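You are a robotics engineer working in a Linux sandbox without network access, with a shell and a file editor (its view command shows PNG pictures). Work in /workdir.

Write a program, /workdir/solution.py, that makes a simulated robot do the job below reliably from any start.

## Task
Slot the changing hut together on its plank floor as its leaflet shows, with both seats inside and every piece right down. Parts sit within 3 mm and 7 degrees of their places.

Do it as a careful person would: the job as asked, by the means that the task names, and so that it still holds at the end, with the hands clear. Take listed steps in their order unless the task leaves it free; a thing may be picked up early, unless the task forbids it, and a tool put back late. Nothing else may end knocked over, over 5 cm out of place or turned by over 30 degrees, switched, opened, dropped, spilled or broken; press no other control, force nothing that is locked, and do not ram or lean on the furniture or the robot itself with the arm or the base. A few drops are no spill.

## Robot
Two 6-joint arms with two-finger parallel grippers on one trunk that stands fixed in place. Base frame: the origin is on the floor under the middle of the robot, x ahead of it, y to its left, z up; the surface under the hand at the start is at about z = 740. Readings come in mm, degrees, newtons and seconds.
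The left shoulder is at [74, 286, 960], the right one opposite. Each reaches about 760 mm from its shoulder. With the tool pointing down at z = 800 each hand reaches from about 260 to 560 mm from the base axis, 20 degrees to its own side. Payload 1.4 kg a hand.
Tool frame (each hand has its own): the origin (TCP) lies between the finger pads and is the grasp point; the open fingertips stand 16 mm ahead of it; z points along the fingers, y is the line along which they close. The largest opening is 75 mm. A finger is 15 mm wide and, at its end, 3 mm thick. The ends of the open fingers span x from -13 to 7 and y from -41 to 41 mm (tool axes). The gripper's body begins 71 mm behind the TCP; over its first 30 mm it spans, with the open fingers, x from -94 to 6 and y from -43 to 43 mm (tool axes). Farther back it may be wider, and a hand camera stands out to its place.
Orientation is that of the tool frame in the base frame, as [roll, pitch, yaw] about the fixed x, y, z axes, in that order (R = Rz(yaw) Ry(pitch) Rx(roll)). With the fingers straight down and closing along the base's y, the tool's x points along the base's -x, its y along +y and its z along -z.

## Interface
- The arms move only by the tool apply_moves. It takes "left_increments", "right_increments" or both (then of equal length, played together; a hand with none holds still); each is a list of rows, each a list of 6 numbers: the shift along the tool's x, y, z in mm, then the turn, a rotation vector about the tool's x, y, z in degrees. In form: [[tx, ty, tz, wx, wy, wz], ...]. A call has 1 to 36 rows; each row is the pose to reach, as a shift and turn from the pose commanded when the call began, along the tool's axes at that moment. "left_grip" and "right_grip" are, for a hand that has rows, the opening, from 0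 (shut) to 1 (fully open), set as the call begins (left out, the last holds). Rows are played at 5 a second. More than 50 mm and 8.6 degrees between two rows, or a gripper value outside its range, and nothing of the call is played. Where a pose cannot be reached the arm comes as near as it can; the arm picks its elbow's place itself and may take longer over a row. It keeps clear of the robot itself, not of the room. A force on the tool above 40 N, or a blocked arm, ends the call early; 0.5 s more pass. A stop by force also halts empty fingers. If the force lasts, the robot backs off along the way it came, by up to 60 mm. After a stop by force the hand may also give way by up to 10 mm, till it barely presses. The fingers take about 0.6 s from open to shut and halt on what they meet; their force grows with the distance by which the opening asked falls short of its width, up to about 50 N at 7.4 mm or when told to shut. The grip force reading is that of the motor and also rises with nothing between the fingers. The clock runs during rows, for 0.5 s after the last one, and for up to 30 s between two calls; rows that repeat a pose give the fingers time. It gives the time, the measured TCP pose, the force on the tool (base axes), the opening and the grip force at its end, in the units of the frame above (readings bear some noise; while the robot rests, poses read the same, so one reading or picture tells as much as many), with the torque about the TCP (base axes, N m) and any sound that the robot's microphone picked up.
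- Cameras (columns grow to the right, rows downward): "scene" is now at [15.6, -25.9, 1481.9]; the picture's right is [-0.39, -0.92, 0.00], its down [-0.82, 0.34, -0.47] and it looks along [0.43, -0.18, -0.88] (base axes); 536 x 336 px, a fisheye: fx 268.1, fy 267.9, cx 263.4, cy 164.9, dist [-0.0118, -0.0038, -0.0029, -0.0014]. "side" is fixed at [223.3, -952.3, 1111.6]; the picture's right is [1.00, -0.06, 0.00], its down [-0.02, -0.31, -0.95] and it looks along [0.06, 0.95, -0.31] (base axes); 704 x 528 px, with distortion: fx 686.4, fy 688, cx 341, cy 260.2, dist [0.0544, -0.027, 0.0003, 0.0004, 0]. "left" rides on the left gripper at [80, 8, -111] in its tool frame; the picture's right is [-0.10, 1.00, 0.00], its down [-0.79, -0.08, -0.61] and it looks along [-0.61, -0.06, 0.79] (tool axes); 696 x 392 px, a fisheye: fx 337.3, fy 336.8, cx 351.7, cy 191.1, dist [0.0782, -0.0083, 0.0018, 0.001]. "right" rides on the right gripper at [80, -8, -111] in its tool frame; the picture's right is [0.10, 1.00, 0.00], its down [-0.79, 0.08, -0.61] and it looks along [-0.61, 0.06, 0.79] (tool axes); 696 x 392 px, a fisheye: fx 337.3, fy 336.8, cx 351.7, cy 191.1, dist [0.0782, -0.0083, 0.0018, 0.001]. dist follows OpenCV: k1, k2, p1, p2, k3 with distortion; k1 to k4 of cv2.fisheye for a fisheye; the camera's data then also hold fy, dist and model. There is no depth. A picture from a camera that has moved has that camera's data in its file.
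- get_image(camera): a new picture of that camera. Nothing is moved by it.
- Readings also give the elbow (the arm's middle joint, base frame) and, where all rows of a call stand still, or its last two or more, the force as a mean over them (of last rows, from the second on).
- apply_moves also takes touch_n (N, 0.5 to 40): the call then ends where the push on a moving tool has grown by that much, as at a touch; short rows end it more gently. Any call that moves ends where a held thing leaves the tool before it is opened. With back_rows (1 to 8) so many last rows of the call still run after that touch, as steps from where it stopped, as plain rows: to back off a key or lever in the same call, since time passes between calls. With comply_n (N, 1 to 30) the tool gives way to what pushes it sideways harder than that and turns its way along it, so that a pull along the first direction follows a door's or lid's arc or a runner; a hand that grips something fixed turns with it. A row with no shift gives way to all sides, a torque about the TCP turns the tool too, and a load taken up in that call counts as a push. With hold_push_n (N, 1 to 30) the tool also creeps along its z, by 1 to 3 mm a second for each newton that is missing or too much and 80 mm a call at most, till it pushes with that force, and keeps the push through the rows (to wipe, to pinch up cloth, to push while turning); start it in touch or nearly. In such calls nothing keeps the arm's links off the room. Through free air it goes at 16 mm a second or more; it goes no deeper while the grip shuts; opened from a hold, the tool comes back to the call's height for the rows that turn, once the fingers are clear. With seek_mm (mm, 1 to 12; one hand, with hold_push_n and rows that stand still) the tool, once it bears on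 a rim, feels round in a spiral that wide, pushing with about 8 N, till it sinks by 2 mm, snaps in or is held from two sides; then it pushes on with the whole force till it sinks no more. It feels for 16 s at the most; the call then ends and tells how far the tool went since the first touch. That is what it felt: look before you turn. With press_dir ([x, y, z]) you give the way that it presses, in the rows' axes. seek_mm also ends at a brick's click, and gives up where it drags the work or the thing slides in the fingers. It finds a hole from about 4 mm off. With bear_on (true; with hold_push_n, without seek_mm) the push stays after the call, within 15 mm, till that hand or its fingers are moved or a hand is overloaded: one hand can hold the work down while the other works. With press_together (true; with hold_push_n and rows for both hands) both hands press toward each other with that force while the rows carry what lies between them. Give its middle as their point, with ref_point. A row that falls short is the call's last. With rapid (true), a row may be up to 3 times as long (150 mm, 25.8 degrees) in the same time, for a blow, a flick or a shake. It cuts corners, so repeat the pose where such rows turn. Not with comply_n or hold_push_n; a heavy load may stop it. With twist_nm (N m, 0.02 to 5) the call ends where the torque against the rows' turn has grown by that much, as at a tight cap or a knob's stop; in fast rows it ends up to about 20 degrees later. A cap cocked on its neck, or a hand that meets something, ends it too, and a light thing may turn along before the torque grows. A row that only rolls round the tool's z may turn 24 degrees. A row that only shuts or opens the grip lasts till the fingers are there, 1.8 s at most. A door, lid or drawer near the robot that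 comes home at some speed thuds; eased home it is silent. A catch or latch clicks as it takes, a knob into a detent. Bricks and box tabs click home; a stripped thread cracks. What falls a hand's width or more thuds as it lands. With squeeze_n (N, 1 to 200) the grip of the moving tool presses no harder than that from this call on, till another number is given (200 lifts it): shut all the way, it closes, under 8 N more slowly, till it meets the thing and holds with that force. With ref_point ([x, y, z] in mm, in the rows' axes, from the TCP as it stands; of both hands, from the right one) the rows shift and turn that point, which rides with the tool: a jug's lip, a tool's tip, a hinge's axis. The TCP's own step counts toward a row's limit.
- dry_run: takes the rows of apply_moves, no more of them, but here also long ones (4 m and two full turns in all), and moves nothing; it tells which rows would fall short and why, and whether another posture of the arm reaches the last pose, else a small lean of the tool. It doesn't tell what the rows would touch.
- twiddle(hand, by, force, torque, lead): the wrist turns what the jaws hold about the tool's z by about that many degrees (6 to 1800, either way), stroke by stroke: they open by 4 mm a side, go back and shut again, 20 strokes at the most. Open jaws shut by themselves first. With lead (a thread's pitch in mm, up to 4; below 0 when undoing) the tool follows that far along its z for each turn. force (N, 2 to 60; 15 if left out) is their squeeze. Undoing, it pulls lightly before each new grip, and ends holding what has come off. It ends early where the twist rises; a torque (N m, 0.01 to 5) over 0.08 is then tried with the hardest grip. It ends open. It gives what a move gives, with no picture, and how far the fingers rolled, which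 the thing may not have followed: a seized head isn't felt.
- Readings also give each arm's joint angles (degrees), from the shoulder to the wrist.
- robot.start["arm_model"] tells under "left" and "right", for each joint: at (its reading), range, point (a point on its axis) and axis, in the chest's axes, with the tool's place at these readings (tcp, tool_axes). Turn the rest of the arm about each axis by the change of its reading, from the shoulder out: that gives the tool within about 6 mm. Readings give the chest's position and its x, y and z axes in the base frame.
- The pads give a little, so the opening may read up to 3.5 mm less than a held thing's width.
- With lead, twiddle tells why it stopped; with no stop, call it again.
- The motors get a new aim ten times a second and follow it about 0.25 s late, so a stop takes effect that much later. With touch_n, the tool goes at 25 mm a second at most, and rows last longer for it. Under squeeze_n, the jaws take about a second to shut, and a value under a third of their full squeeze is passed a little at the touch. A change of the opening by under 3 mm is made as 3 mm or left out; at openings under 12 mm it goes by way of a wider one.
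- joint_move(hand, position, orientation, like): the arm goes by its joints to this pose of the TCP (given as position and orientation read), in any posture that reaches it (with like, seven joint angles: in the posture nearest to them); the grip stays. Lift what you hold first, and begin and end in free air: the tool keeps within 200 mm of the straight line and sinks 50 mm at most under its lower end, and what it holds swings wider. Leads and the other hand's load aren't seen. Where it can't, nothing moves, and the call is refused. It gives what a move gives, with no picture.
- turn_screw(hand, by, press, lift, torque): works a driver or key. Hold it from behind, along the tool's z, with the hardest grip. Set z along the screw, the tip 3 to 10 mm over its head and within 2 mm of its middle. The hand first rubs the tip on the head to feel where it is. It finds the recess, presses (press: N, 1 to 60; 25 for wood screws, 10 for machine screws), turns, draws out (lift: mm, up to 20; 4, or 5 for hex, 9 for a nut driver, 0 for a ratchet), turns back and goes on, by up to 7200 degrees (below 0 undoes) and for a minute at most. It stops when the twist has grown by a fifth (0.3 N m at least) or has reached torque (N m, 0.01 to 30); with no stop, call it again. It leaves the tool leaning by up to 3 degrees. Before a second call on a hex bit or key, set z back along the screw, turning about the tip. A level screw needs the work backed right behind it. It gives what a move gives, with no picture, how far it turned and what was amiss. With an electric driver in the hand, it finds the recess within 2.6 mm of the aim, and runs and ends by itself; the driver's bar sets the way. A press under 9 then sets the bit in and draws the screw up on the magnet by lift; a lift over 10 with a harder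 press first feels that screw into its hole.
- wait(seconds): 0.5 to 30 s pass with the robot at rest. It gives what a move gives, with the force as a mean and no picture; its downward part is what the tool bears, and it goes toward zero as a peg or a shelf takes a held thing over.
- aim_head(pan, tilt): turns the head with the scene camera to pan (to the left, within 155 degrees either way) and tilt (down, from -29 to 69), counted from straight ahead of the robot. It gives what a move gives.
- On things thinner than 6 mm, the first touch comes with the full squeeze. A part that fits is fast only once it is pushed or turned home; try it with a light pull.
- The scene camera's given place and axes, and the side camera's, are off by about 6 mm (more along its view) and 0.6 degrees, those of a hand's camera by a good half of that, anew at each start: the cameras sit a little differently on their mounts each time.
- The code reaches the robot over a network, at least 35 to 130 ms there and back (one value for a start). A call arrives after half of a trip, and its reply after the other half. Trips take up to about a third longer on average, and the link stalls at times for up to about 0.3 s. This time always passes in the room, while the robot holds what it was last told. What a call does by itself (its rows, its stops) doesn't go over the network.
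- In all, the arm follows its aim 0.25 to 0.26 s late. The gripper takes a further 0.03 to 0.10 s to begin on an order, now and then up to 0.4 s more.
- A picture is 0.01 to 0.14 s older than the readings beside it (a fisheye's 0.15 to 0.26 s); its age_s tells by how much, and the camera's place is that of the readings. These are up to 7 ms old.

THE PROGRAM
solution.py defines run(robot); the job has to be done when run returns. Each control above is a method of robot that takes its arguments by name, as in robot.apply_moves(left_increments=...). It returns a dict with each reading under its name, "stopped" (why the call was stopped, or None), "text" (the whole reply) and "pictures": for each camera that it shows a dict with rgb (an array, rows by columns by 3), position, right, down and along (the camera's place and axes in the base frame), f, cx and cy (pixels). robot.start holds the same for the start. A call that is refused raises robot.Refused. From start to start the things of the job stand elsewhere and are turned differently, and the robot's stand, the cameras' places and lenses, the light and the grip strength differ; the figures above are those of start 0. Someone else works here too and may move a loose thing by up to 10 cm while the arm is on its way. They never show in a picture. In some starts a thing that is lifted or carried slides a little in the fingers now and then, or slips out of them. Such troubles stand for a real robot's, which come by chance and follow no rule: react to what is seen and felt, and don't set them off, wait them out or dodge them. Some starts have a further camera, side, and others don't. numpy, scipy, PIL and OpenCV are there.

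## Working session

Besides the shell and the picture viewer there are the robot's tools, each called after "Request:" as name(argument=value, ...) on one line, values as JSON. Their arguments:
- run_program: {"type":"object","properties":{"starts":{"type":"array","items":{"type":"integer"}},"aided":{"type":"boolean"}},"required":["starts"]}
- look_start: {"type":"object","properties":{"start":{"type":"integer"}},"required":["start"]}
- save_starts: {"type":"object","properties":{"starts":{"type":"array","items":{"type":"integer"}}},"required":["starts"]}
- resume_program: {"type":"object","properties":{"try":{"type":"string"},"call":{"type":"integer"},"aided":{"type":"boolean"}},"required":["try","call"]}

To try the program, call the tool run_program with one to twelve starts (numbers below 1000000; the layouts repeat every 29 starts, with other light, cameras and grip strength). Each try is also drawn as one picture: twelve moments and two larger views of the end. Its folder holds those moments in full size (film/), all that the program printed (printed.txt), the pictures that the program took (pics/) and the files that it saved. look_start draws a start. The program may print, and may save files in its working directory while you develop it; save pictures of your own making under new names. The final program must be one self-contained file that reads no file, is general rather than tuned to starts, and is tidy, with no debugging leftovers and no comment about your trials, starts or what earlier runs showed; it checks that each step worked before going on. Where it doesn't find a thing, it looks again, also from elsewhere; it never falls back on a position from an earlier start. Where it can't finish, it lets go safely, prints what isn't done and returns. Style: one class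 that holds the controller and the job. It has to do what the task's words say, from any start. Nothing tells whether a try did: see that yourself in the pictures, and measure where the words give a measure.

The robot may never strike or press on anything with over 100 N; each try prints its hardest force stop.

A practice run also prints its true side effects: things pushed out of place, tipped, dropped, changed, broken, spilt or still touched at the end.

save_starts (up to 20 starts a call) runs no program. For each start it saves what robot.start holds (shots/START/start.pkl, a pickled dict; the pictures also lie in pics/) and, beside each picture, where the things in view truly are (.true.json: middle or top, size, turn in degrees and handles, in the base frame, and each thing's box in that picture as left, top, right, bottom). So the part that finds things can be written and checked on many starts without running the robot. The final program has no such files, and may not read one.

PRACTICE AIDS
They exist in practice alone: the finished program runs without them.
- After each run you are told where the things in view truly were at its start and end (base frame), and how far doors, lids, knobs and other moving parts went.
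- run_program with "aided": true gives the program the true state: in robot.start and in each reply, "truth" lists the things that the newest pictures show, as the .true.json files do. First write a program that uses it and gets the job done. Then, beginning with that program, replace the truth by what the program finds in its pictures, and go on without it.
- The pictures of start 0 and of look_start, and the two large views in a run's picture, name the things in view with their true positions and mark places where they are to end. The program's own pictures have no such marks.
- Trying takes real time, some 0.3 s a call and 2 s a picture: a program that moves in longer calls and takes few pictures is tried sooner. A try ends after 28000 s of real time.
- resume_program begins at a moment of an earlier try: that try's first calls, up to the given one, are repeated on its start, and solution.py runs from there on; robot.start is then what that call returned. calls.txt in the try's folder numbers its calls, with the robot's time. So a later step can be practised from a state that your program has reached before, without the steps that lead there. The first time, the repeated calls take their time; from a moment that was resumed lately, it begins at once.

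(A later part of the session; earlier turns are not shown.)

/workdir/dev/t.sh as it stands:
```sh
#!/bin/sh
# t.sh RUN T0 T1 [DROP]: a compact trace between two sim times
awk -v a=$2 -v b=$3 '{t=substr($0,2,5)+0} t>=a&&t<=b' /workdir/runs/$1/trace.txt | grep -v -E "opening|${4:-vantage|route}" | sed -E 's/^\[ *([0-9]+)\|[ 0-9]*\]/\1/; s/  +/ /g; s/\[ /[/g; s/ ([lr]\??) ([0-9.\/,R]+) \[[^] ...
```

```bash
cd /workdir; cat dev/trace.py; ls runs/029_start62; grep -n -E "install|pick|put |!!|The " runs/029_start62/trace.txt | tail -40 | cut -c1-220
```

```text
# ---- development tracing
import time as _time, pickle as _pickle, copy as _copy, traceback as _tb
np.set_printoptions(precision=1, suppress=True, linewidth=200, floatmode="fixed")
_T = Record(f=None, log=[], t=0, t0=_time.time(), truth=None, pics=[], depth=0)
def _say(*a):
    print(f"[{_T.t:5.0f}|{_time.time()-_T.t0:4.0f}]", *a, file=_T.f, flush=True)
class _Robot:
    def __init__(s, r): s.r = r; s.start = r.start; s.Refused = r.Refused; s.n = 0
    def __getattr__(s, name):
        def call(**k):
            r = getattr(s.r, name)(**k); s.n += 1
            _T.t = r.get("time", _T.t)
            if r.get("truth"): _T.truth = r["truth"]
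            if name == "get_image":
                p = r["pictures"][k["camera"]]
                _T.pics.append(({a: b for a, b in p.items() if a != "rgb"}, cv2.imencode(".png", p["rgb"])[1] if not hasattr(s.r, "mock") else cv2.imencode(".jpg", p["rgb"])[1]))
            else:
                _T.last = r
                _T.log.append(dict(kind="call", n=s.n, name=name, args=k, r={a: b for a, b in r.items() if a not in ("pictures", "truth", "text")}))
                if r.get("stopped") or "out of reach" in r["text"] or "sound" in r["text"]:
                    _say("  !!", s.n, r.get("stopped"), [x for x in r["text"].split("\n") if "reach" in x or "sound" in x])
            return r
        return call
_AK = ("angles", "aim", "gap", "errors", "doubt", "rest_error", "seen", "mount", "hold", "tool")
def _state(b):
    return dict(base=b.base, parts=[(p.pose, p.loose, p.seen, [g.copy() for g in p.goals]) for p in b.parts],
                arms=[dict({k: getattr(a, k) for k in _AK}, part=[i for i, p in enumerate(b.parts) if p is a.part]) for a in b.arms])
def _wrap(name, after=None, before=None):
    f = getattr(HutBuilder, name)
    def g(self, *a, **k):
        x = before(self, *a, **k) if before else None
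        r = f(self, *a, **k)
        if after: after(self, r, x, *a, **k)
        return r
    setattr(HutBuilder, name, g)
def _ang(T):
    yaw, p, r = Rotation.from_matrix(T[:3, :3] @ np.diag([-1, 1, -1])).as_euler("ZYX", degrees=True)
    return f"{T[:3,3]} y{yaw:.0f} p{-p:.0f} r{r:.0f}"
def _b_look(b, arms, part=None, spread=None, improve=True):
    _T.log.append(dict(kind="look", n=b.robot.n, pic=len(_T.pics), state=_state(b), arms=[a.name for a in arms], spread=spread, improve=improve,
                       part=[i for i, p in enumerate(b.parts) if p is part]))
    _T.scores = []
    return [a.tool for a in arms], part and part.pose, [a.hold for a in arms], len(_T.log) - 1
def _a_look(b, views, x, arms, part=None, spread=None, improve=True):
    s = f"  look#{x[3]} c{b.robot.n} " + " ".join(f"{a.name[0]}{'' if v.found else '?'} {sc} {six(inv(t) @ a.tool)}" for a, v, t, sc in zip(arms, views, x[0], _T.scores))
    if part:
        s += f" | {part.score:.2f}/{part.count}"
        held = [(a, h) for a, h in zip(arms, x[2]) if a.part is part]
        s += f" inhand {six(held[0][0].hold @ inv(held[0][1]))}" if held else f" moved {six(inv(x[1]) @ part.pose)}"
        if getattr(_T, "move", None): s += f" togoal {six(inv(_T.move.goal) @ part.pose)}"
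    _say(s)
_wrap("look", _a_look, _b_look)
_wrap("find_hand", lambda b, r, x, *a: _T.scores.append(f"{b.board.score:.2f}/{b.board.count},{b.floor.score:.2f}/{b.floor.count}" + (f",R{b.parts[-2].score:.2f}/{b.parts[-2].count}" if b.parts[-2].weight >= 1 else "")))
def _a_plan(b, m, x, part):
    _T.move = m
    _say(f"PLAN c{b.robot.n} {part.name} {m.arm.name} final={any(m.goal is g for g in part.goals)} cost {m.grip.cost:.1f} w{m.grip.width} from {_ang(part.pose @ m.grip.pose)} to {_ang(m.goal @ m.grip.pose)} ({_time.time()-x:.1f}s)")
_wrap("plan", _a_plan, lambda *a: _time.time())
_wrap("way_to_watch", lambda b, r, x, m: _say("  vantage", r and _ang(b.posture(b.other(m.arm), r[-1]).tool), f"({_time.time()-x:.1f}s)"), lambda *a: _time.time())
_wrap("route", lambda b, r, x, arm, q, *o: o or _say(f"  route {arm.name} ->", _ang(b.posture(arm, q).tool), r and f"top {max(b.posture(arm, a).tool[2,3] for a in r):.0f}", f"({_time.time()-x:.1f}s)"), lambda *a: _time.time())
def _a_move(tag):
    def f(b, r, x, arm, *a, **k):
        s = f"    {tag} c{b.robot.n} e{arm.angles[2]:.0f} off {difference(b.posture(arm, arm.aim).tool, arm.tool)[:3]} F {np.array(_T.last[arm.name + '_wrist_force'])}"
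        if arm.part: s += f" togoal {six(inv(_T.move.goal) @ arm.part.pose)}"
        _say(s)
    return f
_wrap("shake", _a_move("shake"))
_wrap("glide", _a_move("glide"))
_wrap("fingers", lambda b, r, x, arm, gap, **k: gap == 0 and _say(f"  shut c{b.robot.n} gap {arm.gap}"))
_wrap("find_board", lambda b, r, x: _say("floor", six(inv(b.base))))
_wrap("find_camera", lambda b, r, x, arm: _say("mount", arm.name, arm.mounted, arm.mount[:3, 3]))
_wrap("spot", lambda b, r, x, part, arm, view: _say("  spot", part.name, part.seen and six(part.pose)))
_wrap("put", None, lambda b, m, *a: setattr(_T, "move", m))
_wrap("find", None, lambda b, part: _say("FIND", part.name))
_wrap("opening", lambda b, r, x, *a: _say("    opening", r))
def _dev_build(b):
    install = b.install
    def go(part):
        t = _T.t
        if b.sits(part) or hasattr(part, 'hopeless'): return
        try: install(part); _say("DONE", part.name, round(_T.t - t), "floor", six(b.floor.pose))
        except Trouble as e:
            _say("FAILED", part.name); print("FAILED", part.name)
            part.hopeless = True
            if any(a.part for a in b.arms): raise
    b.install = go
    b.build()
_print, _last = print, [None]
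def print(*a, **k):
    if k or str(a) != _last[0]: _print(*a, **k)
    if not k and str(a[0]).startswith("The ") and ": " in a[0]: _say("TROUBLE", a[0])
    if not k: _last[0] = str(a)
def run(robot):
    _T.f = open("trace.txt", "w")
    b = HutBuilder(_Robot(robot))
    try:
        (globals().get("dev_run") or _dev_build)(b)
    finally:
        import resource; _say("END rss", resource.getrusage(resource.RUSAGE_SELF).ru_maxrss // 1024)
        _pickle.dump(dict(log=_T.log, pics=_T.pics, start={k: v for k, v in robot.start.items()}, end=_state(b)), open("log.pkl", "wb"))
_wrap("grasp", None, lambda b, m: (setattr(_T, "move", m), hasattr(m, "goal") or (setattr(m, "goal", m.source), _say("PULL", _ang(m.source @ m.grip.pose)))))
_wrap("get_bearings", None, lambda b: _say("BEARINGS"))
_wrap("centre", None, lambda b, *a: _say("  centre"))
calls.txt
film
film.png
log.pkl
pics
printed.txt
solution.py
trace.txt
454:[ 1545|2863] TROUBLE The flag: it does not sit right.
517:[ 1688|3432] TROUBLE The flag: it does not slip in.
601:[ 1900|3921] TROUBLE The roof: the flag is not to be seen.
615:[ 1951|3960] TROUBLE The roof: the flag is not to be seen.
641:[ 2035|4016] TROUBLE The flag: the fingers missed it.
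650:[ 2050|4030] TROUBLE The flag: it is no longer where it was seen.
665:[ 2092|4062] TROUBLE The flag: it is no longer where it was seen.
679:[ 2126|4086] TROUBLE The flag: the fingers missed it.
699:[ 2182|4128] TROUBLE The flag: the fingers missed it.
713:[ 2214|4151] TROUBLE The flag: the fingers missed it.
```

```bash
cd /workdir; cat dev/src/20_vision.py
```

```text
    # ------------------------------------------------------------ pictures

    def lens_of(self, camera, picture):
        """A camera's optics, with four rays for each pixel."""
        if camera not in self.lenses:
            height, width = picture["rgb"].shape[:2]
            lens = Record(poly=np.r_[np.asarray(picture["dist"])[3::-1], 1], size=(width, height),
                          focal=np.array([picture["f"], picture["fy"]]), centre=np.array([picture["cx"], picture["cy"]]))
            row, column = np.mgrid[:2 * height, :2 * width]
            pixels = np.stack([column / 2 - .25 + (row % 2 - .5) / 4, row / 2 - .25 - (column % 2 - .5) / 4], -1)
            rays = unproject(lens, pixels).astype("f4")
            lens.ray_x, lens.ray_y = rays[..., 0].copy(), rays[..., 1].copy()
            self.lenses[camera] = lens
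        return self.lenses[camera]

    @staticmethod
    def tones(rgb, blur):
        """Brightness and two colour contrasts on a log scale, which light and shade shift but don't stretch."""
        logs = np.log(cv2.GaussianBlur(rgb.astype("f4"), (0, 0), blur) + 25)
        return logs @ np.array([[.33, 1, .5], [.33, -1, .5], [.33, 0, -1]], "f4")

    @staticmethod
    def slopes(tones):
        return np.stack([cv2.Sobel(tones, -1, 1, 0) / 8, cv2.Sobel(tones, -1, 0, 1) / 8], -1)

    def view_of(self, camera, picture):
        reading = np.eye(4)
        axes = np.array([picture["right"], picture["down"], picture["along"]]).T
        reading[:3, :3], reading[:3, 3] = Rotation.from_matrix(axes).as_matrix(), picture["position"]
        return Record(camera=camera, lens=self.lens_of(camera, picture), rgb=picture["rgb"], reading=reading,
                      tones=self.tones(picture["rgb"], .6), pose=None)

    @staticmethod
    def render(lens, camera_pose, things):
        """Draws (shape, pose) pairs. Gives the picture and, for each ray, 1 / depth and the thing it meets."""
        nearness = np.zeros(lens.ray_x.shape, "f4")
        label = np.zeros(lens.ray_x.shape, "i2")
        colours, owners = [TABLE], [-1]
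        to_camera = inv(camera_pose)
        for index, (mesh, pose) in enumerate(things):
            seen = to_camera @ pose
            rims, normals = apply(seen, mesh.rims), mesh.normals @ seen[:3, :3].T
            offsets = (normals * rims[mesh.starts[:-1]]).sum(1)
            pixels = 2 * project(lens, rims)
            low, high = (f.reduceat(pixels, mesh.starts[:-1]) for f in (np.minimum, np.maximum))
            margin = 3 + (high - low).max(1, keepdims=True) ** 2 / 8000
            low, high = (np.clip(v, 0, 2 * np.array(lens.size)).astype(int) for v in (low - margin, high + margin))
            ahead = np.maximum.reduceat(rims[:, 2], mesh.starts[:-1]) > 5
            upness = mesh.normals @ pose[2, :3]
            shaded = mesh.colours * np.interp(upness, (-1, 0, 1), (.4, .55, 1))[:, None]
            for i in np.flatnonzero((offsets < -1e-3) & ahead & (high > low).all(1)):
                window = np.s_[low[i, 1]:high[i, 1], low[i, 0]:high[i, 0]]
                x, y = lens.ray_x[window], lens.ray_y[window]
                corners = rims[mesh.starts[i]:mesh.starts[i + 1]:4].tolist()
                a, b, c = (normals[i] / offsets[i]).tolist()
                near = a * x + b * y + c
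                hit = near > (0 if mesh.opening[i] else nearness[window])
                for (px, py, pz), (qx, qy, qz) in zip(corners, corners[1:] + corners[:1]):
                    hit &= (py * qz - pz * qy) * x + (pz * qx - px * qz) * y <= py * qx - px * qy
                np.copyto(nearness[window], 0 if mesh.opening[i] else near, where=hit)
                np.copyto(label[window], len(colours), where=hit)
                colours.append(shaded[i])
                owners.append(index)
        image = cv2.resize(np.array(colours).astype("u1")[label], lens.size, interpolation=cv2.INTER_AREA)
        return image, nearness, np.array(owners, "i1")[label]

    @staticmethod
    def profiles(tones, pixels, normals, reach):
        """The change of the tones across edges, from -reach to reach pixels."""
        steps = np.arange(-reach - .5, reach + 1)[None, :, None] * normals[:, None] + pixels[:, None]
        along = normals[:, None, ::-1] * (1, -1)
        lines = sum(cv2.remap(tones, (steps + shift * along).astype("f4"), None, cv2.INTER_LINEAR,
                              borderMode=cv2.BORDER_REPLICATE) for shift in (-1, 0, 1))
        return np.diff(lines, axis=1) / 3

    def edges(self, view, bodies):
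        """Points on the drawn edges of the bodies that have a weight, each with the profile it should show."""
        image, nearness, owner = self.render(view.lens, view.pose, [(b.shape, b.pose) for b in bodies])
        tones = self.tones(image, 1.0)
        slopes = self.slopes(tones)
        xx, xy, yy = (cv2.GaussianBlur((slopes[..., i] * slopes[..., j]).sum(2), (0, 0), 1.0)
                      for i, j in ((0, 0), (0, 1), (1, 1)))
        strength = np.sqrt((slopes ** 2).sum((2, 3)))
        straight = np.hypot(xx - yy, 2 * xy) > .6 * (xx + yy)
        height, width = strength.shape
        cells = (strength * straight)[:height // 4 * 4, :width // 4 * 4].reshape(height // 4, 4, -1, 4)
        cells = cells.swapaxes(1, 2).reshape(height // 4, -1, 16)
        row, column = np.nonzero(cells.max(2) > .02)
        best = cells[row, column].argmax(1)
        row, column = 4 * row + best // 4, 4 * column + best % 4
        keep = (row > 4) & (row < height - 5) & (column > 4) & (column < width - 5)
        row, column = row[keep], column[keep]
        angle = np.arctan2(2 * xy[row, column], (xx - yy)[row, column]) / 2
        normals = np.stack([np.cos(angle), np.sin(angle)], 1)
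        dx, dy = np.rint(normals).astype(int).T
        keep = strength[row, column] >= np.maximum(strength[row + dy, column + dx], strength[row - dy, column - dx])
        rows, columns = (np.stack([2 * v[:, None] + offset.ravel() for v, offset in
                                   zip((row, column), np.mgrid[-2:4, -2:4])]))
        near, owners = nearness[rows, columns], owner[rows, columns]
        body = owners[np.arange(len(row)), near.argmax(1)]
        weights = np.array([b.weight for b in bodies] + [0])
        masks = np.array([b.masks for b in bodies] + [False])
        masked = cv2.dilate(masks[owner[::2, ::2]].astype("u1"), np.ones((11, 11)))[row, column]
        keep &= (weights[body] > 0) & ((masked == 0) | masks[body])
        own = (owners == body[:, None]) & (near > .97 * near.max(1, keepdims=True))
        depth = own.sum(1) / ((near * own).sum(1) + 1e-9)
        pixels, normals, body = np.stack([column, row], 1)[keep].astype(float), normals[keep], body[keep]
        found = Record(body=body, pixels=pixels, normals=normals, weight=weights[body], image=image,
                       points=apply(view.pose, unproject(view.lens, pixels) * depth[keep, None]), expected=None)
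        if len(body):
            found.expected = self.profiles(tones, pixels, normals, 3)
            found.slope = np.einsum("nij,nj->ni", slopes[row, column][keep], normals)
        return found

    def matches(self, view, pixels, normals, expected, reach):
        """For each edge and each shift across it: how well its profile fits there, and the exact shift."""
        windows = np.lib.stride_tricks.sliding_window_view(self.profiles(view.tones, pixels, normals, reach + 4), 7, 1)
        expected = expected * np.hanning(11)[2:-2, None]
        size = norm(expected, axis=(1, 2))[:, None] + 1e-9
        overlap = np.einsum("nsck,nkc->ns", windows, expected) / size
        likeness = overlap / np.sqrt(np.einsum("nsck,nsck->ns", windows, windows) + (.35 * size) ** 2 + .02 ** 2)
        before, peak, after = overlap[:, :-2], overlap[:, 1:-1], overlap[:, 2:]
        quality = np.where((peak >= before) & (peak > after), np.clip(likeness[:, 1:-1], 0, 1) ** 3, 0)
        fraction = np.clip((after - before) / (2 * np.maximum(2 * peak - before - after, 1e-6)), -.5, .5)
        return quality, np.arange(-reach, reach + 1) + fraction

    @staticmethod
    def align(quality, places, rates, weight, state):
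        """The change of the unknowns that lays the edges on their matches, heeding ever nearer matches only."""
        change = np.zeros(len(state))
        for width in np.geomspace(.35 * quality.shape[1], .8, 10):
            belief = quality * np.exp(-.5 * ((places - (rates @ change)[:, None]) / width) ** 2)
            total = belief.sum(1)
            trust = weight * total / (total + .08) * belief.max(1) ** .3 / max(width, 1) ** 2
            information = rates.T @ (rates * trust[:, None]) + np.eye(len(state))
            change = np.linalg.solve(information, rates.T @ (trust * (belief * places).sum(1) / (total + 1e-9)) - state)
        misses = places - (rates @ change)[:, None]
        return change, information, (quality * np.exp(-.5 * (misses / 1.2) ** 2)).max(1)

    @staticmethod
    def motion(view, found, bodies, unknowns):
        """How the edge points move in the picture with each unknown, in pixels for each of its sigmas."""
        to_camera = inv(view.pose)
        seen = apply(to_camera, found.points)
        flow = np.stack([project(view.lens, seen + step) - project(view.lens, seen - step)
                         for step in np.eye(3) / 2], -1) @ to_camera[:3, :3]
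        columns = []
        for unknown in unknowns:
            moves = [any(b is m for m in unknown.moves) for b in bodies]
            sign = np.array(moves, float)[found.body] - any(view is m for m in unknown.moves)
            arm = found.points - unknown.pose[:3, 3]
            axes = unknown.pose[:3, :3].T
            shifts = np.concatenate([np.tile(axes, (len(arm), 1, 1)), np.radians(np.cross(axes, arm[:, None]))], 1)
            columns.append(sign[:, None, None] * (flow @ shifts.swapaxes(1, 2)) @ unknown.spread)
        return np.concatenate(columns, 2)

    def search(self, view, found, motion, state):
        """Tries a grid of larger steps along the least certain directions, refines the best ones, and picks one."""
        odds = found.weight * np.minimum(norm(found.slope, axis=1), .1) ** 2
        chosen = np.random.default_rng(0).choice(len(odds), min(len(odds), 400), False, odds / odds.sum())
        motion, pixels, normals = motion[chosen], found.pixels[chosen], found.normals[chosen]
        _, gains, directions = np.linalg.svd(motion.reshape(-1, motion.shape[2]) / np.sqrt(len(motion)), False)
        gains, directions = gains[:4], directions[:4]
        cell = 2.
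        while np.prod(2 * np.floor(3 * gains / cell) + 1) > 9000:
            cell *= 1.1
        counts = np.floor(3 * gains / cell).astype(int)
        grid = np.stack(np.meshgrid(*[np.arange(-n, n + 1) * cell / (g + 1e-9) for n, g in zip(counts, gains)],
                                    indexing="ij"), -1).reshape(-1, len(gains))
        grid = grid[norm(grid, axis=1) <= 3.3]
        steps = grid @ directions
        slopes = self.slopes(self.tones(view.rgb, .9))
        slopes /= np.sqrt((slopes ** 2).sum((2, 3), keepdims=True) + .03 ** 2)
        field = cv2.GaussianBlur(slopes.reshape(*slopes.shape[:2], 6), (0, 0), cell / 3)
        wanted = (found.slope[chosen, :, None] * normals[:, None]).reshape(-1, 6).astype("f4")
        wanted /= np.sqrt((wanted ** 2).sum(1, keepdims=True) + .03 ** 2)
        spots = np.rint(pixels + np.einsum("nij,hj->hni", motion, steps, optimize=True)).astype(int)
        spots = np.clip(spots, 0, np.array(view.lens.size) - 1)
        scores = np.einsum("hnc,nc->h", field[spots[..., 1], spots[..., 0]], wanted)
        scores *= 1 - .02 * ((steps + state) ** 2).sum(1)
        rates, weight = np.einsum("ni,nij->nj", normals, motion), found.weight[chosen]
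        results = []
        while len(results) < 14 and scores.max() > -np.inf:
            best = scores.argmax()
            scores[norm((grid - grid[best]) * gains, axis=1) < 1.5 * cell] = -np.inf
            step = steps[best]
            for reach in (int(cell) + 3, 3):
                matched = self.matches(view, pixels + motion @ step, normals, found.expected[chosen], reach)
                change, _, support = self.align(*matched, rates, weight, state + step)
                step = step + change
            results.append((support.mean() * (1 - .01 * ((step + state) ** 2).sum()), step))
        return max(results, key=lambda result: result[0])[1]

    def fit(self, views, unknowns, wide=False, passes=(6, 3)):
        """Moves cameras and bodies, within the unknowns' spreads, till the drawing lies on the pictures.

        views are (view, bodies) pairs. Each body is left with the share of its edges that were found (score),
        each unknown with what it has moved (step) and the spread that remains (left).
        """
        ends = np.cumsum([u.spread.shape[1] for u in unknowns])
        state = np.zeros(ends[-1])
        information = np.eye(len(state))

        def advance(change):
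            state[:] += change
            for unknown, part in zip(unknowns, np.split(change, ends[:-1])):
                shift = nudged(unknown.pose, unknown.spread @ part) @ inv(unknown.pose)
                for thing in [unknown] + unknown.moves:
                    thing.pose = shift @ thing.pose

        for view, bodies in views[:wide]:
            found = self.edges(view, bodies)
            if len(found.body) > 5:
                advance(self.search(view, found, self.motion(view, found, bodies, unknowns), state))
        for reach in passes:
            sets = [(view, bodies, self.edges(view, bodies)) for view, bodies in views]
            for view, bodies, found in sets:
                view.drawing = found.image
                for body in bodies:
                    body.score, body.count = 0, 0
            sets = [s for s in sets if len(s[2].body)]
            if not sets:
                break
            rates = np.vstack([np.einsum("ni,nij->nj", f.normals, self.motion(v, f, b, unknowns)) for v, b, f in sets])
            matched = [self.matches(v, f.pixels, f.normals, f.expected, reach) for v, _, f in sets]
            weight = np.concatenate([f.weight for _, _, f in sets])
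            change, information, support = self.align(*map(np.vstack, zip(*matched)), rates, weight, state)
            advance(change)
            good = support > .08
            names = np.concatenate([np.array([id(b) for b in bodies])[f.body] for _, bodies, f in sets])
            for body in (b for _, bodies, _ in sets for b in bodies):
                body.count = int((names == id(body)).sum())
                body.score = good[names == id(body)].sum() / max(body.count, 1)
        covariance = inv(information)
        for unknown, part in zip(unknowns, np.split(np.arange(len(state)), ends[:-1])):
            unknown.step = unknown.spread @ state[part]
            unknown.left = unknown.spread @ np.linalg.cholesky(covariance[np.ix_(part, part)])

    @staticmethod
    def unknown(pose, spread, *moves):
        """A shift and turn along the axes of pose, of these cameras and bodies, with its sigmas."""
        spread = np.asarray(spread, float)
        return Record(pose=pose, spread=np.diag(spread) if spread.ndim == 1 else spread, moves=list(moves))
```

```bash
cd /workdir; dev/t.sh 029_start62 1330 1760 'vantage|route' 210
```

```text
1330 glide c481 e127 off [1.2 .5 -.4] togoal [-1.5 1.4 27.7 9.8 -2.1 -179.6]
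1351 look#427 c487 r .88/524,.83/593,R0.48/181 l .87/828,.97/61,R0.00/0 | .73/37 inhand [-1.5 -.3 -1.7 -.1 3.6 .1] togoal [-5.0 -2.9 31.1 -.3 4.4 -.2]
1356 glide c488 e134 off [-.5 1.6 -.7] togoal [-2.7 -.5 27.2 0 .2 -.2]
1358 glide c489 e136 off [0 .8 -1.5] togoal [-1.0 0 3.5 0 .1 -.2]
1358 look#430 c491 r .85/490,.85/582,R0.49/181 l .85/812,1.00/48,R0.00/0 | .74/19 inhand [.4 .2 -1.1 0 -3.0 0] togoal [.2 -.4 4.3 0 -2.9 -.2]
1364 look#432 c494 r .87/482,.83/573,R0.47/186 l .85/804,.98/42,R0.00/0 | .84/19 inhand [.5 .1 -1.5 -.1 -.3 0] togoal [-.5 .4 3.7 -.3 -.8 .6]
1368 look#434 c497 r .86/488,.83/569,R0.46/182 l .85/793,.98/41,R0.00/0 | .85/27 inhand [1.5 .1 .1 .1 -.2 -.1] togoal [-1.6 .6 3.1 -.3 -.6 .5]
1372 look#436 c500 r .86/488,.85/561,R0.49/187 l .84/789,1.00/46,R0.00/0 | .84/19 inhand [-.4 .1 .8 0 2.6 0] togoal [-2.6 .8 2.5 -.2 2.7 .5]
1377 look#438 c503 r .86/487,.83/562,R0.49/187 l .84/811,.96/47,R0.00/0 | .90/29 inhand [.8 -.1 -1.3 -.1 -3.0 0] togoal [-1.9 .7 3.2 .6 -2.4 .4]
1385 glide c506 e131 off [.7 1.2 -1.0]
1385 look#442 c508 r .88/514,.80/558,R0.50/190 l .87/793,.93/98,R0.73/11 | .91/85 moved [.8 -1.0 -3.3 0 7.7 .3] togoal [-1.5 0 .2 .6 5.3 .9]
1394 FIND flag
1400 look#446 c512 l .95/354,.97/441,R0.71/168 | .88/43 moved [-1.1 -2.3 0 -1.2 1.2 2.6] togoal [-2.6 -2.3 .3 -.5 6.5 3.5]
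1400 PLAN c512 flag right final=True cost 0 w6 from [-56.8 287.0 24.9] y93 p33 r0 to [29.2 -.7 151.2] y90 p27 r0
1416 look#450 c516 r? .52/406,.00/0,R0.00/0 | .84/55 moved [0 .8 0 -.1 0 -.5] togoal [-287.6 -85.1 -136.0 -.6 6.4 2.9]
1420 glide c517 e74 off [-.8 -1.6 -1.0]
1423 glide c518 e71 off [-.5 -.9 .2]
1427 shut c519 gap 5.2
1428 shut c520 gap 4.5
1431 glide c522 e69 off [-1.0 -1.5 -6.1] togoal [-286.5 -86.3 -114.1 -.9 6.0 2.8]
1448 look#460 c527 l? 1.00/42,1.00/4 r .88/266,1.00/65 | .76/427 moved [-.1 -.4 .4 .1 0 -.1] togoal [1.9 .1 -48.5 -3.6 -.3 179.8]
1448 look#461 c529 l 1.00/46,1.00/5,R0.57/229 r .89/271,.97/63,R0.97/197 | .82/76 inhand [-.4 -.6 -1.5 -1.9 2.8 -.7] togoal [1.5 -2.8 30.0 -2.0 -3.2 1.4]
1454 glide c530 e99 off [-.2 .1 -3.5] togoal [-.8 -.4 24.5 -.4 -.3 .1]
1457 glide c531 e103 off [-.3 0 .5] togoal [-.1 -.2 5.5 .1 0 .2]
1457 look#464 c533 l? 1.00/45,1.00/5 r .87/239,1.00/67 | .79/447 moved [-.6 .2 0 -.1 0 .1] togoal [1.9 .2 -48.5 -3.6 -.4 179.9]
1457 look#465 c535 l 1.00/48,1.00/5,R0.56/214 r .86/246,.94/78,R1.00/213 | .83/58 inhand [-.5 .1 -.6 -.2 .8 -.6] togoal [-.4 .3 6.4 .2 -.9 .7]
1464 look#467 c538 l? 1.00/45,1.00/6 r .88/230,1.00/54 | .76/451 moved [1.8 -.4 0 .1 0 0] togoal [2.0 .1 -48.5 -3.6 -.3 179.9]
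1464 look#468 c540 l 1.00/50,1.00/5,R0.55/213 r .89/234,1.00/76,R1.00/207 | .78/50 inhand [-2.2 0 -3.4 -.3 .2 -.4] togoal [-1.0 -.1 5.0 -.1 .1 .7]
1470 look#470 c543 l? 1.00/46,1.00/5 r .89/235,1.00/48 | .77/448 moved [2.0 -.1 -.1 0 0 0] togoal [2.0 .1 -48.5 -3.7 -.2 179.9]
1470 look#471 c545 l 1.00/49,1.00/4,R0.54/216 r .88/235,1.00/69,R1.00/207 | .71/48 inhand [-2.2 -.1 -2.2 -.2 .7 .2] togoal [-1.2 -.1 8.0 -.3 .3 -.2]
1475 look#473 c548 l? 1.00/46,1.00/4 r .88/229,1.00/44 | .76/447 moved [.8 0 0 0 0 0] togoal [2.0 .1 -48.5 -3.7 -.2 179.9]
1475 look#474 c550 l 1.00/49,1.00/4,R0.53/216 r .88/236,.97/66,R1.00/211 | .63/51 inhand [-1.4 -.2 -3.4 -.1 -.8 .3] togoal [-1.0 -.1 11.8 0 1.8 -.4]
1481 look#476 c553 l? 1.00/43,1.00/4 r .87/225,1.00/51 | .75/440 moved [.9 0 0 0 0 0] togoal [2.0 .1 -48.5 -3.7 -.3 180.0]
1481 look#477 c555 l 1.00/47,1.00/4,R0.51/218 r .87/227,.95/75,R1.00/207 | .54/54 inhand [-1.3 -.1 -3.0 0 .2 0] togoal [-.6 -.1 15.0 .2 1.7 -.4]
1481 centre
1487 look#479 c558 l? 1.00/43,1.00/4 r .88/232,1.00/50 | .76/453 moved [.2 -.1 0 0 0 0] togoal [2.0 .2 -48.5 3.7 .3 -179.9]
1487 look#480 c560 l 1.00/47,1.00/3,R0.50/216 r .88/236,.99/71,R1.00/216 | .49/55 inhand [0 0 0 0 0 0] togoal [-.6 -.2 15.0 .4 1.7 .1]
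1487 look#481 c562 l 1.00/46,1.00/3,R0.51/219 r .89/236,.99/73,R1.00/217 | .40/47 inhand [0 0 0 0 0 0] togoal [-.5 -.2 15.0 .4 1.7 .1]
1495 look#483 c565 l? 1.00/45,1.00/4 r .88/226,1.00/50 | .77/456 moved [.2 -.2 -.1 0 0 0] togoal [2.0 .1 -48.5 3.7 .2 -179.9]
1495 look#484 c567 l 1.00/45,1.00/3,R0.53/216 r .88/234,.99/72,R1.00/222 | .50/54 inhand [0 0 0 0 0 0] togoal [-.5 -.2 15.0 .5 1.8 .5]
1495 look#485 c569 l 1.00/44,1.00/3,R0.52/216 r .88/235,.97/74,R1.00/222 | .54/50 inhand [0 -.1 -.6 0 -1.8 .1] togoal [-.9 -.2 15.6 .5 3.7 .5]
1504 look#487 c572 l? 1.00/46,1.00/3 r .90/232,1.00/55 | .76/446 moved [.1 0 0 0 0 0] togoal [2.0 .1 -48.5 3.6 .2 -179.9]
1504 look#488 c574 l 1.00/46,1.00/3,R0.53/219 r .87/233,.96/75,R1.00/213 | .40/50 inhand [0 0 0 0 0 0] togoal [-1.1 -.1 15.5 .6 3.0 .5]
1504 look#489 c576 l 1.00/47,1.00/3,R0.52/217 r .86/235,.99/74,R1.00/213 | .47/45 inhand [0 0 0 0 0 0] togoal [-1.1 -.1 15.5 .6 2.9 .5]
1512 look#491 c579 l? 1.00/46,1.00/3 r .91/229,1.00/51 | .76/457 moved [-.2 -.1 0 0 0 0] togoal [2.0 .1 -48.5 3.6 .2 -179.9]
1512 look#492 c581 l 1.00/49,1.00/3,R0.52/216 r .90/233,.96/75,R1.00/218 | .51/59 inhand [-.3 .2 0 .5 2.1 .4] togoal [-.6 -.3 15.6 1.0 .8 0]
1518 look#494 c584 l? 1.00/46,1.00/3 r .89/220,1.00/47 | .76/460 moved [-.1 -.1 0 0 0 0] togoal [2.0 .2 -48.5 3.7 .3 -179.8]
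1518 look#495 c586 l 1.00/46,1.00/3,R0.49/219 r .87/222,.91/56,R1.00/224 | .39/46 inhand [0 0 0 0 0 0] togoal [.3 -.2 15.7 .6 3.2 .6]
1518 look#496 c588 l 1.00/46,1.00/4,R0.50/220 r .87/223,.93/56,R1.00/223 | .46/48 inhand [0 0 0 0 0 0] togoal [.1 -.2 15.7 .6 3.1 .6]
1529 glide c591 e102 off [-1.6 -.8 -3.8]
1529 look#500 c593 l? 1.00/47,1.00/3 r .87/208,1.00/49 | .76/402 moved [-2.1 .3 .3 0 0 -.1] togoal [1.9 .1 -48.5 3.6 .3 -180.0]
1529 look#501 c595 l 1.00/47,1.00/4,R0.57/222 r .88/221,1.00/49,R1.00/172 | .57/132 moved [3.4 .2 -2.2 .8 .4 1.4] togoal [-.6 -.2 13.9 1.4 3.8 2.2]
1539 FIND flag
1545 look#505 c599 r .99/553,.00/0,R0.91/256 | .92/48 moved [.6 -3.2 -1.4 3.8 -.9 0] togoal [0 -3.3 12.4 5.3 2.9 2.1]
1545 TROUBLE The flag: it does not sit right.
1545 PLAN c599 flag right final=True cost .3 w6 from [23.7 -.5 163.9] y95 p35 r-7 to [30.4 1.9 151.8] y90 p32 r-0
1554 look#508 c602 r .89/232,.98/58,R0.99/140 | .67/64 moved [.1 1.6 -.1 -5.5 0 -.3] togoal [0 -1.7 12.4 -.2 2.9 1.9]
1558 glide c603 e100 off [-.4 -1.1 -.7]
1560 glide c604 e101 off [-.2 .6 1.2]
1564 shut c605 gap 5.4
1565 shut c606 gap 4.7
1577 look#515 c610 l .83/208,1.00/16 r .88/208,1.00/34 | .77/456 moved [-1.4 .3 -.1 -.4 .1 0] togoal [2.0 .5 -48.5 3.7 .9 -179.9]
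1577 look#516 c612 l .83/212,1.00/16,R0.56/227 r .88/221,1.00/34,R1.00/212 | .63/73 inhand [-1.9 -.2 -2.9 -.7 2.3 0] togoal [.2 -.6 15.5 -.8 .6 2.2]
1583 glide c614 e100 off [.5 .5 -3.2] togoal [-.5 -.1 24.8 -1.0 .6 2.2]
1585 glide c615 e101 off [-.3 .1 -2.6] togoal [-.9 -.5 25.4 -.4 -.1 .1]
1588 glide c616 e103 off [.2 3.0 9.8] togoal [-4.2 .2 14.7 .1 1.0 .3]
1588 look#521 c618 l .80/206,1.00/16 r .87/214,1.00/27 | .76/435 moved [3.2 -.1 -.2 .5 -.1 0] togoal [1.9 .1 -48.5 3.6 .2 -180.0]
1588 look#522 c620 l .83/219,.94/17,R0.54/227 r .88/224,.84/38,R1.00/191 | .68/74 inhand [.3 -.1 .5 -.5 -.5 -.2] togoal [-.6 .1 14.9 -.1 1.6 .5]
1595 glide c622 e101 off [-.6 .3 -2.9] togoal [-1.2 -.7 25.0 -.4 1.6 .5]
1597 glide c623 e100 off [-1.2 .4 .3] togoal [-1.3 -1.4 28.3 -.3 -.1 .1]
1597 look#526 c625 l .79/209,1.00/15 r .88/227,1.00/35 | .74/427 moved [-.3 -.1 .2 0 0 0] togoal [1.9 .1 -48.5 3.6 .3 -179.9]
1597 look#527 c627 l .80/212,1.00/15,R0.53/229 r .87/238,1.00/33,R0.98/189 | .65/66 inhand [-1.6 -.3 -1.3 -.6 1.2 -.2] togoal [-1.3 -1.6 29.9 -.9 -1.4 .7]
1602 glide c628 e102 off [.4 -1.1 -1.4] togoal [2.3 -.2 26.6 -.3 -.3 -.2]
1605 glide c629 e105 off [.8 1.2 10.9] togoal [-.2 .5 15.9 .2 .7 0]
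1605 look#530 c631 l .80/215,1.00/16 r .89/218,1.00/31 | .77/439 moved [.9 -.2 -.4 .1 0 0] togoal [2.0 .1 -48.5 3.6 .1 -179.9]
1605 look#531 c633 l .80/219,1.00/15,R0.54/228 r .90/224,.98/45,R0.99/200 | .68/66 inhand [.4 0 .8 -.2 .4 -.2] togoal [-.1 -.3 16.0 .1 .4 .4]
1611 glide c635 e103 off [-.7 .1 -2.9] togoal [-.5 -1.2 25.1 -.3 .3 .4]
1613 glide c636 e103 off [-.9 -.5 -1.8] togoal [-.3 -1.1 26.2 -.3 -.1 0]
1613 look#535 c638 l .83/215,1.00/15 r .86/221,1.00/36 | .74/426 moved [-.4 .2 .2 -.1 0 0] togoal [1.9 .2 -48.5 3.5 .3 -179.9]
1613 look#536 c640 l .82/219,.94/17,R0.55/230 r .87/227,1.00/39,R0.96/195 | .64/67 inhand [-1.1 0 -.8 0 .8 -.2] togoal [.2 -.1 26.5 -.2 -1.0 0]
1618 glide c641 e104 off [.3 .1 -2.6] togoal [.3 -.5 25.4 -.3 -.2 0]
1621 glide c642 e106 off [.3 1.1 11.2] togoal [-1.0 -.2 16.2 .1 .7 0]
1621 look#539 c644 l .81/211,1.00/15 r .86/205,1.00/24 | .76/439 moved [.9 -.1 -.3 .1 0 -.1] togoal [2.0 .1 -48.5 -3.6 -.1 179.9]
1621 look#540 c646 l .81/218,.94/17,R0.53/227 r .85/216,.97/37,R1.00/199 | .68/62 inhand [-.9 .2 0 .2 1.7 -.3] togoal [.5 -.4 17.8 .4 -.9 .1]
1627 glide c648 e105 off [-.4 -.6 -2.6] togoal [1.0 -1.0 25.4 .1 -1.0 0]
1629 glide c649 e105 off [-.2 -2.1 -2.2] togoal [1.7 -.3 25.8 0 -.7 -.2]
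1629 look#544 c651 l .82/209,1.00/13 r .85/211,1.00/30 | .73/436 moved [-.3 0 .2 -.2 0 0] togoal [1.9 .2 -48.5 -3.6 -.4 179.9]
1629 look#545 c653 l .82/216,.94/16,R0.54/237 r .85/215,1.00/37,R0.97/193 | .67/60 inhand [-.9 0 -2.2 0 -1.0 -.3] togoal [.2 -.8 27.0 .2 .3 .2]
1634 glide c654 e104 off [-.7 -.2 .4] togoal [.7 -.9 28.5 0 0 0]
1637 glide c655 e106 off [-.6 1.7 13.7] togoal [-1.3 -.7 18.7 0 .9 0]
1637 look#548 c657 l .84/208,1.00/15 r .87/203,1.00/18 | .75/441 moved [.6 -.1 -.2 .2 0 0] togoal [1.9 .1 -48.5 3.5 .1 -180.0]
1637 look#549 c659 l .82/222,.94/16,R0.52/233 r .84/206,.94/32,R0.99/200 | .59/54 inhand [-1.8 .1 -2.6 .1 .2 -.3] togoal [.6 -.2 23.3 .4 .8 -.1]
1642 glide c660 e105 off [-1.4 -.9 1.1] togoal [-.2 -1.3 29.1 .2 .2 0]
1642 look#551 c662 l .85/212,1.00/14 r .86/213,1.00/31 | .75/437 moved [.2 .5 .5 -.4 0 0] togoal [1.9 .4 -48.5 -3.6 -.7 180.0]
1642 look#552 c664 l .83/219,1.00/15,R0.53/227 r .85/214,.97/34,R0.98/197 | .55/47 inhand [-.5 0 0 .2 2.0 -.3] togoal [.7 -.5 28.0 .4 -2.0 .1]
1648 glide c665 e106 off [0 -2.5 -1.0] togoal [1.5 .8 27.0 .2 -1.0 -.4]
1651 glide c666 e108 off [.4 2.7 16.6] togoal [-4.8 1.3 21.5 .4 1.7 .1]
1651 look#555 c668 l .82/214,1.00/15 r .85/187,1.00/12 | .74/437 moved [1.0 -.7 -.6 .4 .1 .1] togoal [2.0 0 -48.5 3.7 0 -179.9]
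1651 look#556 c670 l .81/216,.94/16,R0.52/233 r .86/196,1.00/13,R0.99/202 | .58/55 inhand [.6 0 -1.2 -.1 2.4 0] togoal [-1.4 .1 23.7 .2 -.5 .1]
1656 glide c671 e108 off [-.3 -.6 -1.7] togoal [-.2 -.4 26.3 -.2 -.3 -.2]
1656 look#558 c673 l .82/213,1.00/14 r .86/181,1.00/11 | .73/427 moved [-.7 .2 0 0 0 -.1] togoal [2.0 .1 -48.5 3.7 .1 -179.9]
1656 look#559 c675 l .84/210,.94/16,R0.53/232 r .87/199,.79/14,R0.98/192 | .58/50 inhand [-.5 0 0 .2 1.0 -.1] togoal [-1.1 -.3 24.8 0 -1.4 -.2]
1661 glide c676 e108 off [2.1 0 -2.2] togoal [.1 .6 25.8 0 -.5 -.1]
1664 glide c677 e110 off [1.6 3.1 17.3] togoal [-3.9 .3 22.2 .5 1.7 -.1]
1664 look#562 c679 l .81/209,1.00/13 r .85/152,1.00/7 | .73/428 moved [.8 0 -.4 .2 0 0] togoal [2.0 -.1 -48.5 -3.7 .1 179.9]
1664 look#563 c681 l .83/212,1.00/14,R0.52/232 r .86/168,1.00/8,R0.97/188 | .60/52 inhand [-.2 .1 -.4 0 1.8 -.1] togoal [-1.4 .2 24.3 .5 .2 -.2]
1669 glide c682 e109 off [-.4 -.4 2.3] togoal [-.7 -.4 30.3 0 .1 -.3]
1669 look#565 c684 l .84/203,1.00/14 r .83/162,1.00/5 | .73/416 moved [-.6 .3 .3 -.2 0 -.1] togoal [2.0 .1 -48.5 -3.7 -.3 179.8]
1669 look#566 c686 l .82/206,1.00/14,R0.53/231 r .83/181,1.00/6,R0.98/187 | .65/48 inhand [-.1 0 0 .1 1.3 -.1] togoal [-1.4 -.1 28.9 .1 -1.4 -.2]
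1674 glide c687 e110 off [.6 -.2 -2.7] togoal [1.4 .6 25.4 .1 -.3 0]
1678 glide c688 e112 off [.7 3.9 17.7] togoal [-3.8 .7 22.7 .2 2.4 .1]
1678 look#569 c690 l .83/205,1.00/15 r .85/141,.00/0 | .73/423 moved [.4 .1 -.4 .2 0 0] togoal [2.0 0 -48.5 -3.7 .1 179.9]
1678 look#570 c692 l .87/207,.94/16,R0.55/236 r .84/146,1.00/1,R0.98/187 | .58/52 inhand [-.4 0 -1.8 -.1 .4 0] togoal [-1.9 .4 25.7 .2 2.2 0]
1683 glide c693 e110 off [-1.0 .6 1.8] togoal [-2.0 -1.0 31.7 -.1 .6 .1]
1688 TROUBLE The flag: it does not slip in.
1689 shut c695 gap 4.7
1699 look#576 c699 l 1.00/89,.00/0 r .81/151,.00/1 | .85/419 moved [-.7 -.2 .6 -.5 .1 0] togoal [1.9 -1.9 -61.6 -8.4 7.6 177.7]
1699 look#577 c701 l .97/87,.00/0,R0.80/237 r .82/164,.00/2,R0.96/185 | .62/53 inhand [.1 .1 2.0 .1 .2 -.1] togoal [-7.8 5.0 14.5 -5.3 -2.7 -1.8]
1705 glide c703 e109 off [-1.3 -.8 -3.5] togoal [-7.8 4.3 23.4 -5.6 -2.8 -1.9]
1707 glide c704 e116 off [-.1 -.8 -2.4] togoal [-1.2 2.0 25.5 -.5 -.4 -.4]
1710 glide c705 e118 off [.2 6.2 17.2] togoal [-9.4 2.6 21.5 .4 3.1 .5]
1710 look#582 c707 l .97/79,.00/0 r .84/141,.00/0 | .78/400 moved [.3 -1.0 -.3 .7 -.1 .2] togoal [1.7 -.9 -62.1 -8.3 8.7 177.8]
1710 look#583 c709 l 1.00/89,.00/0,R0.67/247 r .69/153,.00/3,R0.93/175 | .72/47 inhand [-1.2 0 1.8 -.8 3.6 .4] togoal [-8.5 4.7 17.0 -.3 -2.4 .6]
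1715 glide c711 e117 off [-.1 -2.7 -3.4] togoal [-6.0 5.0 23.7 -.4 -3.0 .2]
1717 glide c712 e119 off [-.1 -.9 -2.8] togoal [-.9 2.1 25.1 -.3 -.6 -.3]
1717 look#587 c714 l .98/81,.00/0 r .86/134,.00/0 | .78/378 moved [-4.5 -.6 -.8 .1 -.1 0] togoal [6.6 -.7 -62.5 -8.2 8.9 177.8]
1717 look#588 c716 l .98/84,.00/0,R0.78/233 r .81/139,.00/0,R0.87/144 | .53/49 inhand [.5 -.1 -.7 -.1 1.1 .1] togoal [-2.2 0 28.3 -1.2 .3 .3]
1722 glide c717 e121 off [-1.7 1.1 -1.4] togoal [-1.2 -1.1 26.8 -.4 .3 .2]
1725 glide c718 e123 off [0 4.9 16.3] togoal [-5.6 .8 21.2 .8 2.6 .7]
1725 look#591 c720 l .99/76,.00/0 r .83/122,.00/0 | .79/378 moved [3.5 -.4 .5 0 0 .4] togoal [3.2 -.1 -62.4 -8.2 8.9 178.2]
1725 look#592 c722 l .97/87,.00/0,R0.78/234 r .83/124,.00/0,R0.85/147 | .53/59 inhand [1.3 -.2 -1.4 0 1.0 0] togoal [-3.6 1.7 22.8 .8 1.7 .6]
1730 glide c723 e121 off [-1.8 1.4 .7] togoal [-4.3 .8 28.5 -.3 .8 .3]
1730 look#594 c725 l .97/80,.00/0 r .83/132,.00/0 | .82/366 moved [-.6 0 .2 -.1 .1 0] togoal [3.7 0 -62.1 -8.3 8.7 178.1]
1730 look#595 c727 l .99/83,.00/0,R0.81/230 r .79/131,.00/0,R0.85/137 | .52/56 inhand [-.2 0 1.1 0 .4 .1] togoal [-4.0 .7 26.5 -.3 .3 .2]
1734 glide c728 e122 off [-2.2 .5 -3.4] togoal [-.7 -1.3 24.9 -.7 0 -.1]
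1737 glide c729 e124 off [-.6 5.0 16.2] togoal [-5.9 .6 21.0 .6 2.4 .7]
1737 look#598 c731 l .99/81,.00/0 r .84/116,.00/0 | .81/371 moved [1.2 -.4 -.3 .2 0 0] togoal [2.6 .3 -62.5 -8.3 9.0 178.1]
1737 look#599 c733 l .99/87,.00/0,R0.77/235 r .84/123,.00/0,R0.84/138 | .60/60 inhand [1.6 -.1 -.2 -.2 2.1 .2] togoal [-3.8 1.6 20.9 .1 .3 .7]
1742 glide c734 e123 off [-2.2 .7 -3.2] togoal [-3.0 -.3 24.7 -.8 .3 .1]
1742 look#601 c736 l 1.00/80,.00/0 r .80/111,.00/0 | .82/365 moved [0 -.1 .4 0 .1 -.1] togoal [2.6 .6 -62.2 -8.5 9.0 177.9]
1742 look#602 c738 l .98/82,.00/0,R0.78/233 r .78/112,.00/0,R0.90/134 | .60/47 inhand [-1.9 0 .2 0 -.1 0] togoal [-4.5 -1.0 25.2 -.8 .4 .3]
1746 glide c739 e123 off [-1.0 .7 -2.7] togoal [.4 .7 25.5 -.6 .2 0]
1750 glide c740 e125 off [-.3 5.0 16.3] togoal [-4.6 1.9 21.1 .8 2.6 .9]
1750 look#605 c742 l .96/76,.00/0 r .88/113,.00/0 | .79/368 moved [.9 -.2 -.2 0 0 .1] togoal [1.7 .8 -62.5 -8.4 9.0 178.0]
1750 look#606 c744 l .98/83,.00/0,R0.79/232 r .87/114,.00/0,R0.81/132 | .63/52 inhand [.8 -.1 -.6 -.1 .7 .1] togoal [-4.0 3.0 22.2 .7 1.9 .8]
1754 glide c745 e124 off [-2.8 2.4 -.8] togoal [-5.1 -.6 27.0 -.8 .7 .5]
1754 look#608 c747 l .96/72,.00/0 r .81/100,.00/0 | .83/363 moved [-1.0 0 -.1 -.2 .1 .1] togoal [2.7 .8 -62.5 -8.5 8.8 178.1]
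1754 look#609 c749 l .96/78,.00/0,R0.80/235 r .85/106,.00/0,R0.89/123 | .56/43 inhand [-1.9 -.1 -1.2 0 -.1 0] togoal [-4.5 -1.7 27.2 -.9 .8 .5]
1759 glide c750 e124 off [-2.2 .8 -1.7] togoal [-1.7 .1 26.4 -.6 .2 .1]
```

```bash
cd /workdir; cat dev/vis.py; python3 dev/vis.py 029_start62 461l 461r 465l 465r 471l 471r 477l 477r -d 2>&1 | tail -3
```

```text
# vis.py RUN look#[l|r][:x0,y0,x1,y1] ... : pictures of looks, re-fitted, beside the drawing
import sys,os,pickle
os.environ['OMP_NUM_THREADS']='1'
exec(open('/workdir/dev/final.py').read())
np.set_printoptions(precision=1, suppress=True, linewidth=200, floatmode="fixed")
def load(run): return pickle.load(open(f'/workdir/runs/{run}/log.pkl','rb'))
def restore(L,i):
    e=L['log'][i]; pics=iter(L['pics'][e['pic']:])
    def get_image(camera):
        d,png=next(pics); return dict(pictures={camera:dict(d,rgb=cv2.imdecode(png,1))})
    b=HutBuilder(Record(start=L['start'],get_image=get_image)); s=e['state']
    b.base=b.beam.pose=s['base']
    old=len(s['parts'])<len(b.parts)
    for p,(pose,loose,*m) in zip(b.parts[old:],s['parts']):
        p.pose,p.loose=pose,loose; p.seen=m[0] if m else pose is not None
        if m: p.goals=m[1]
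    e=dict(e,part=[i+old for i in e['part']])
    for a,d in zip(b.arms,s['arms']):
        vars(a).update(d); a.part=b.parts[d['part'][0]+old] if d['part'] else None
    return b,e
def relook(L,i):
    b,e=restore(L,i)
    arms=[b.arms[n=='right'] for n in e['arms']]
    return b,b.look(arms,b.parts[e['part'][0]] if e['part'] else None,e['spread'],e['improve'])
if __name__=='__main__':
    L=load(sys.argv[1]); rows=[]; both='-d' in sys.argv
    for a in [x for x in sys.argv[2:] if x[0]!='-']:
        a,_,crop=a.partition(':'); cam=a[-1]; i=int(a[:-1])
        if both:
            b,views=relook(L,i); v=[v for v in views if v.camera[0]==cam][0]; ims=[v.rgb,v.drawing]
        else:
            e=L['log'][i]; ims=[cv2.imdecode(L['pics'][e['pic']+[n[0] for n in e['arms']].index(cam)][1],1)]
        for im in ims:
            if crop: x0,y0,x1,y1=map(int,crop.split(',')); im=cv2.resize(im[y0:y1,x0:x1],(696,392),interpolation=cv2.INTER_CUBIC)
            im=im.copy(); cv2.putText(im,a,(4,14),0,.5,(255,255,0)); rows.append(im)
    if len(rows)%2: rows.append(rows[0]*0)
    cv2.imwrite('/tmp/v.png',np.vstack([np.hstack(rows[i:i+2]) for i in range(0,len(rows),2)])[...,::-1])
```

```bash
cd /workdir; python3 dev/vis.py 029_start62 461l 461r 465l 465r 471l 471r 477l 477r 2>&1 | tail -3
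```

```text
(no output)
```

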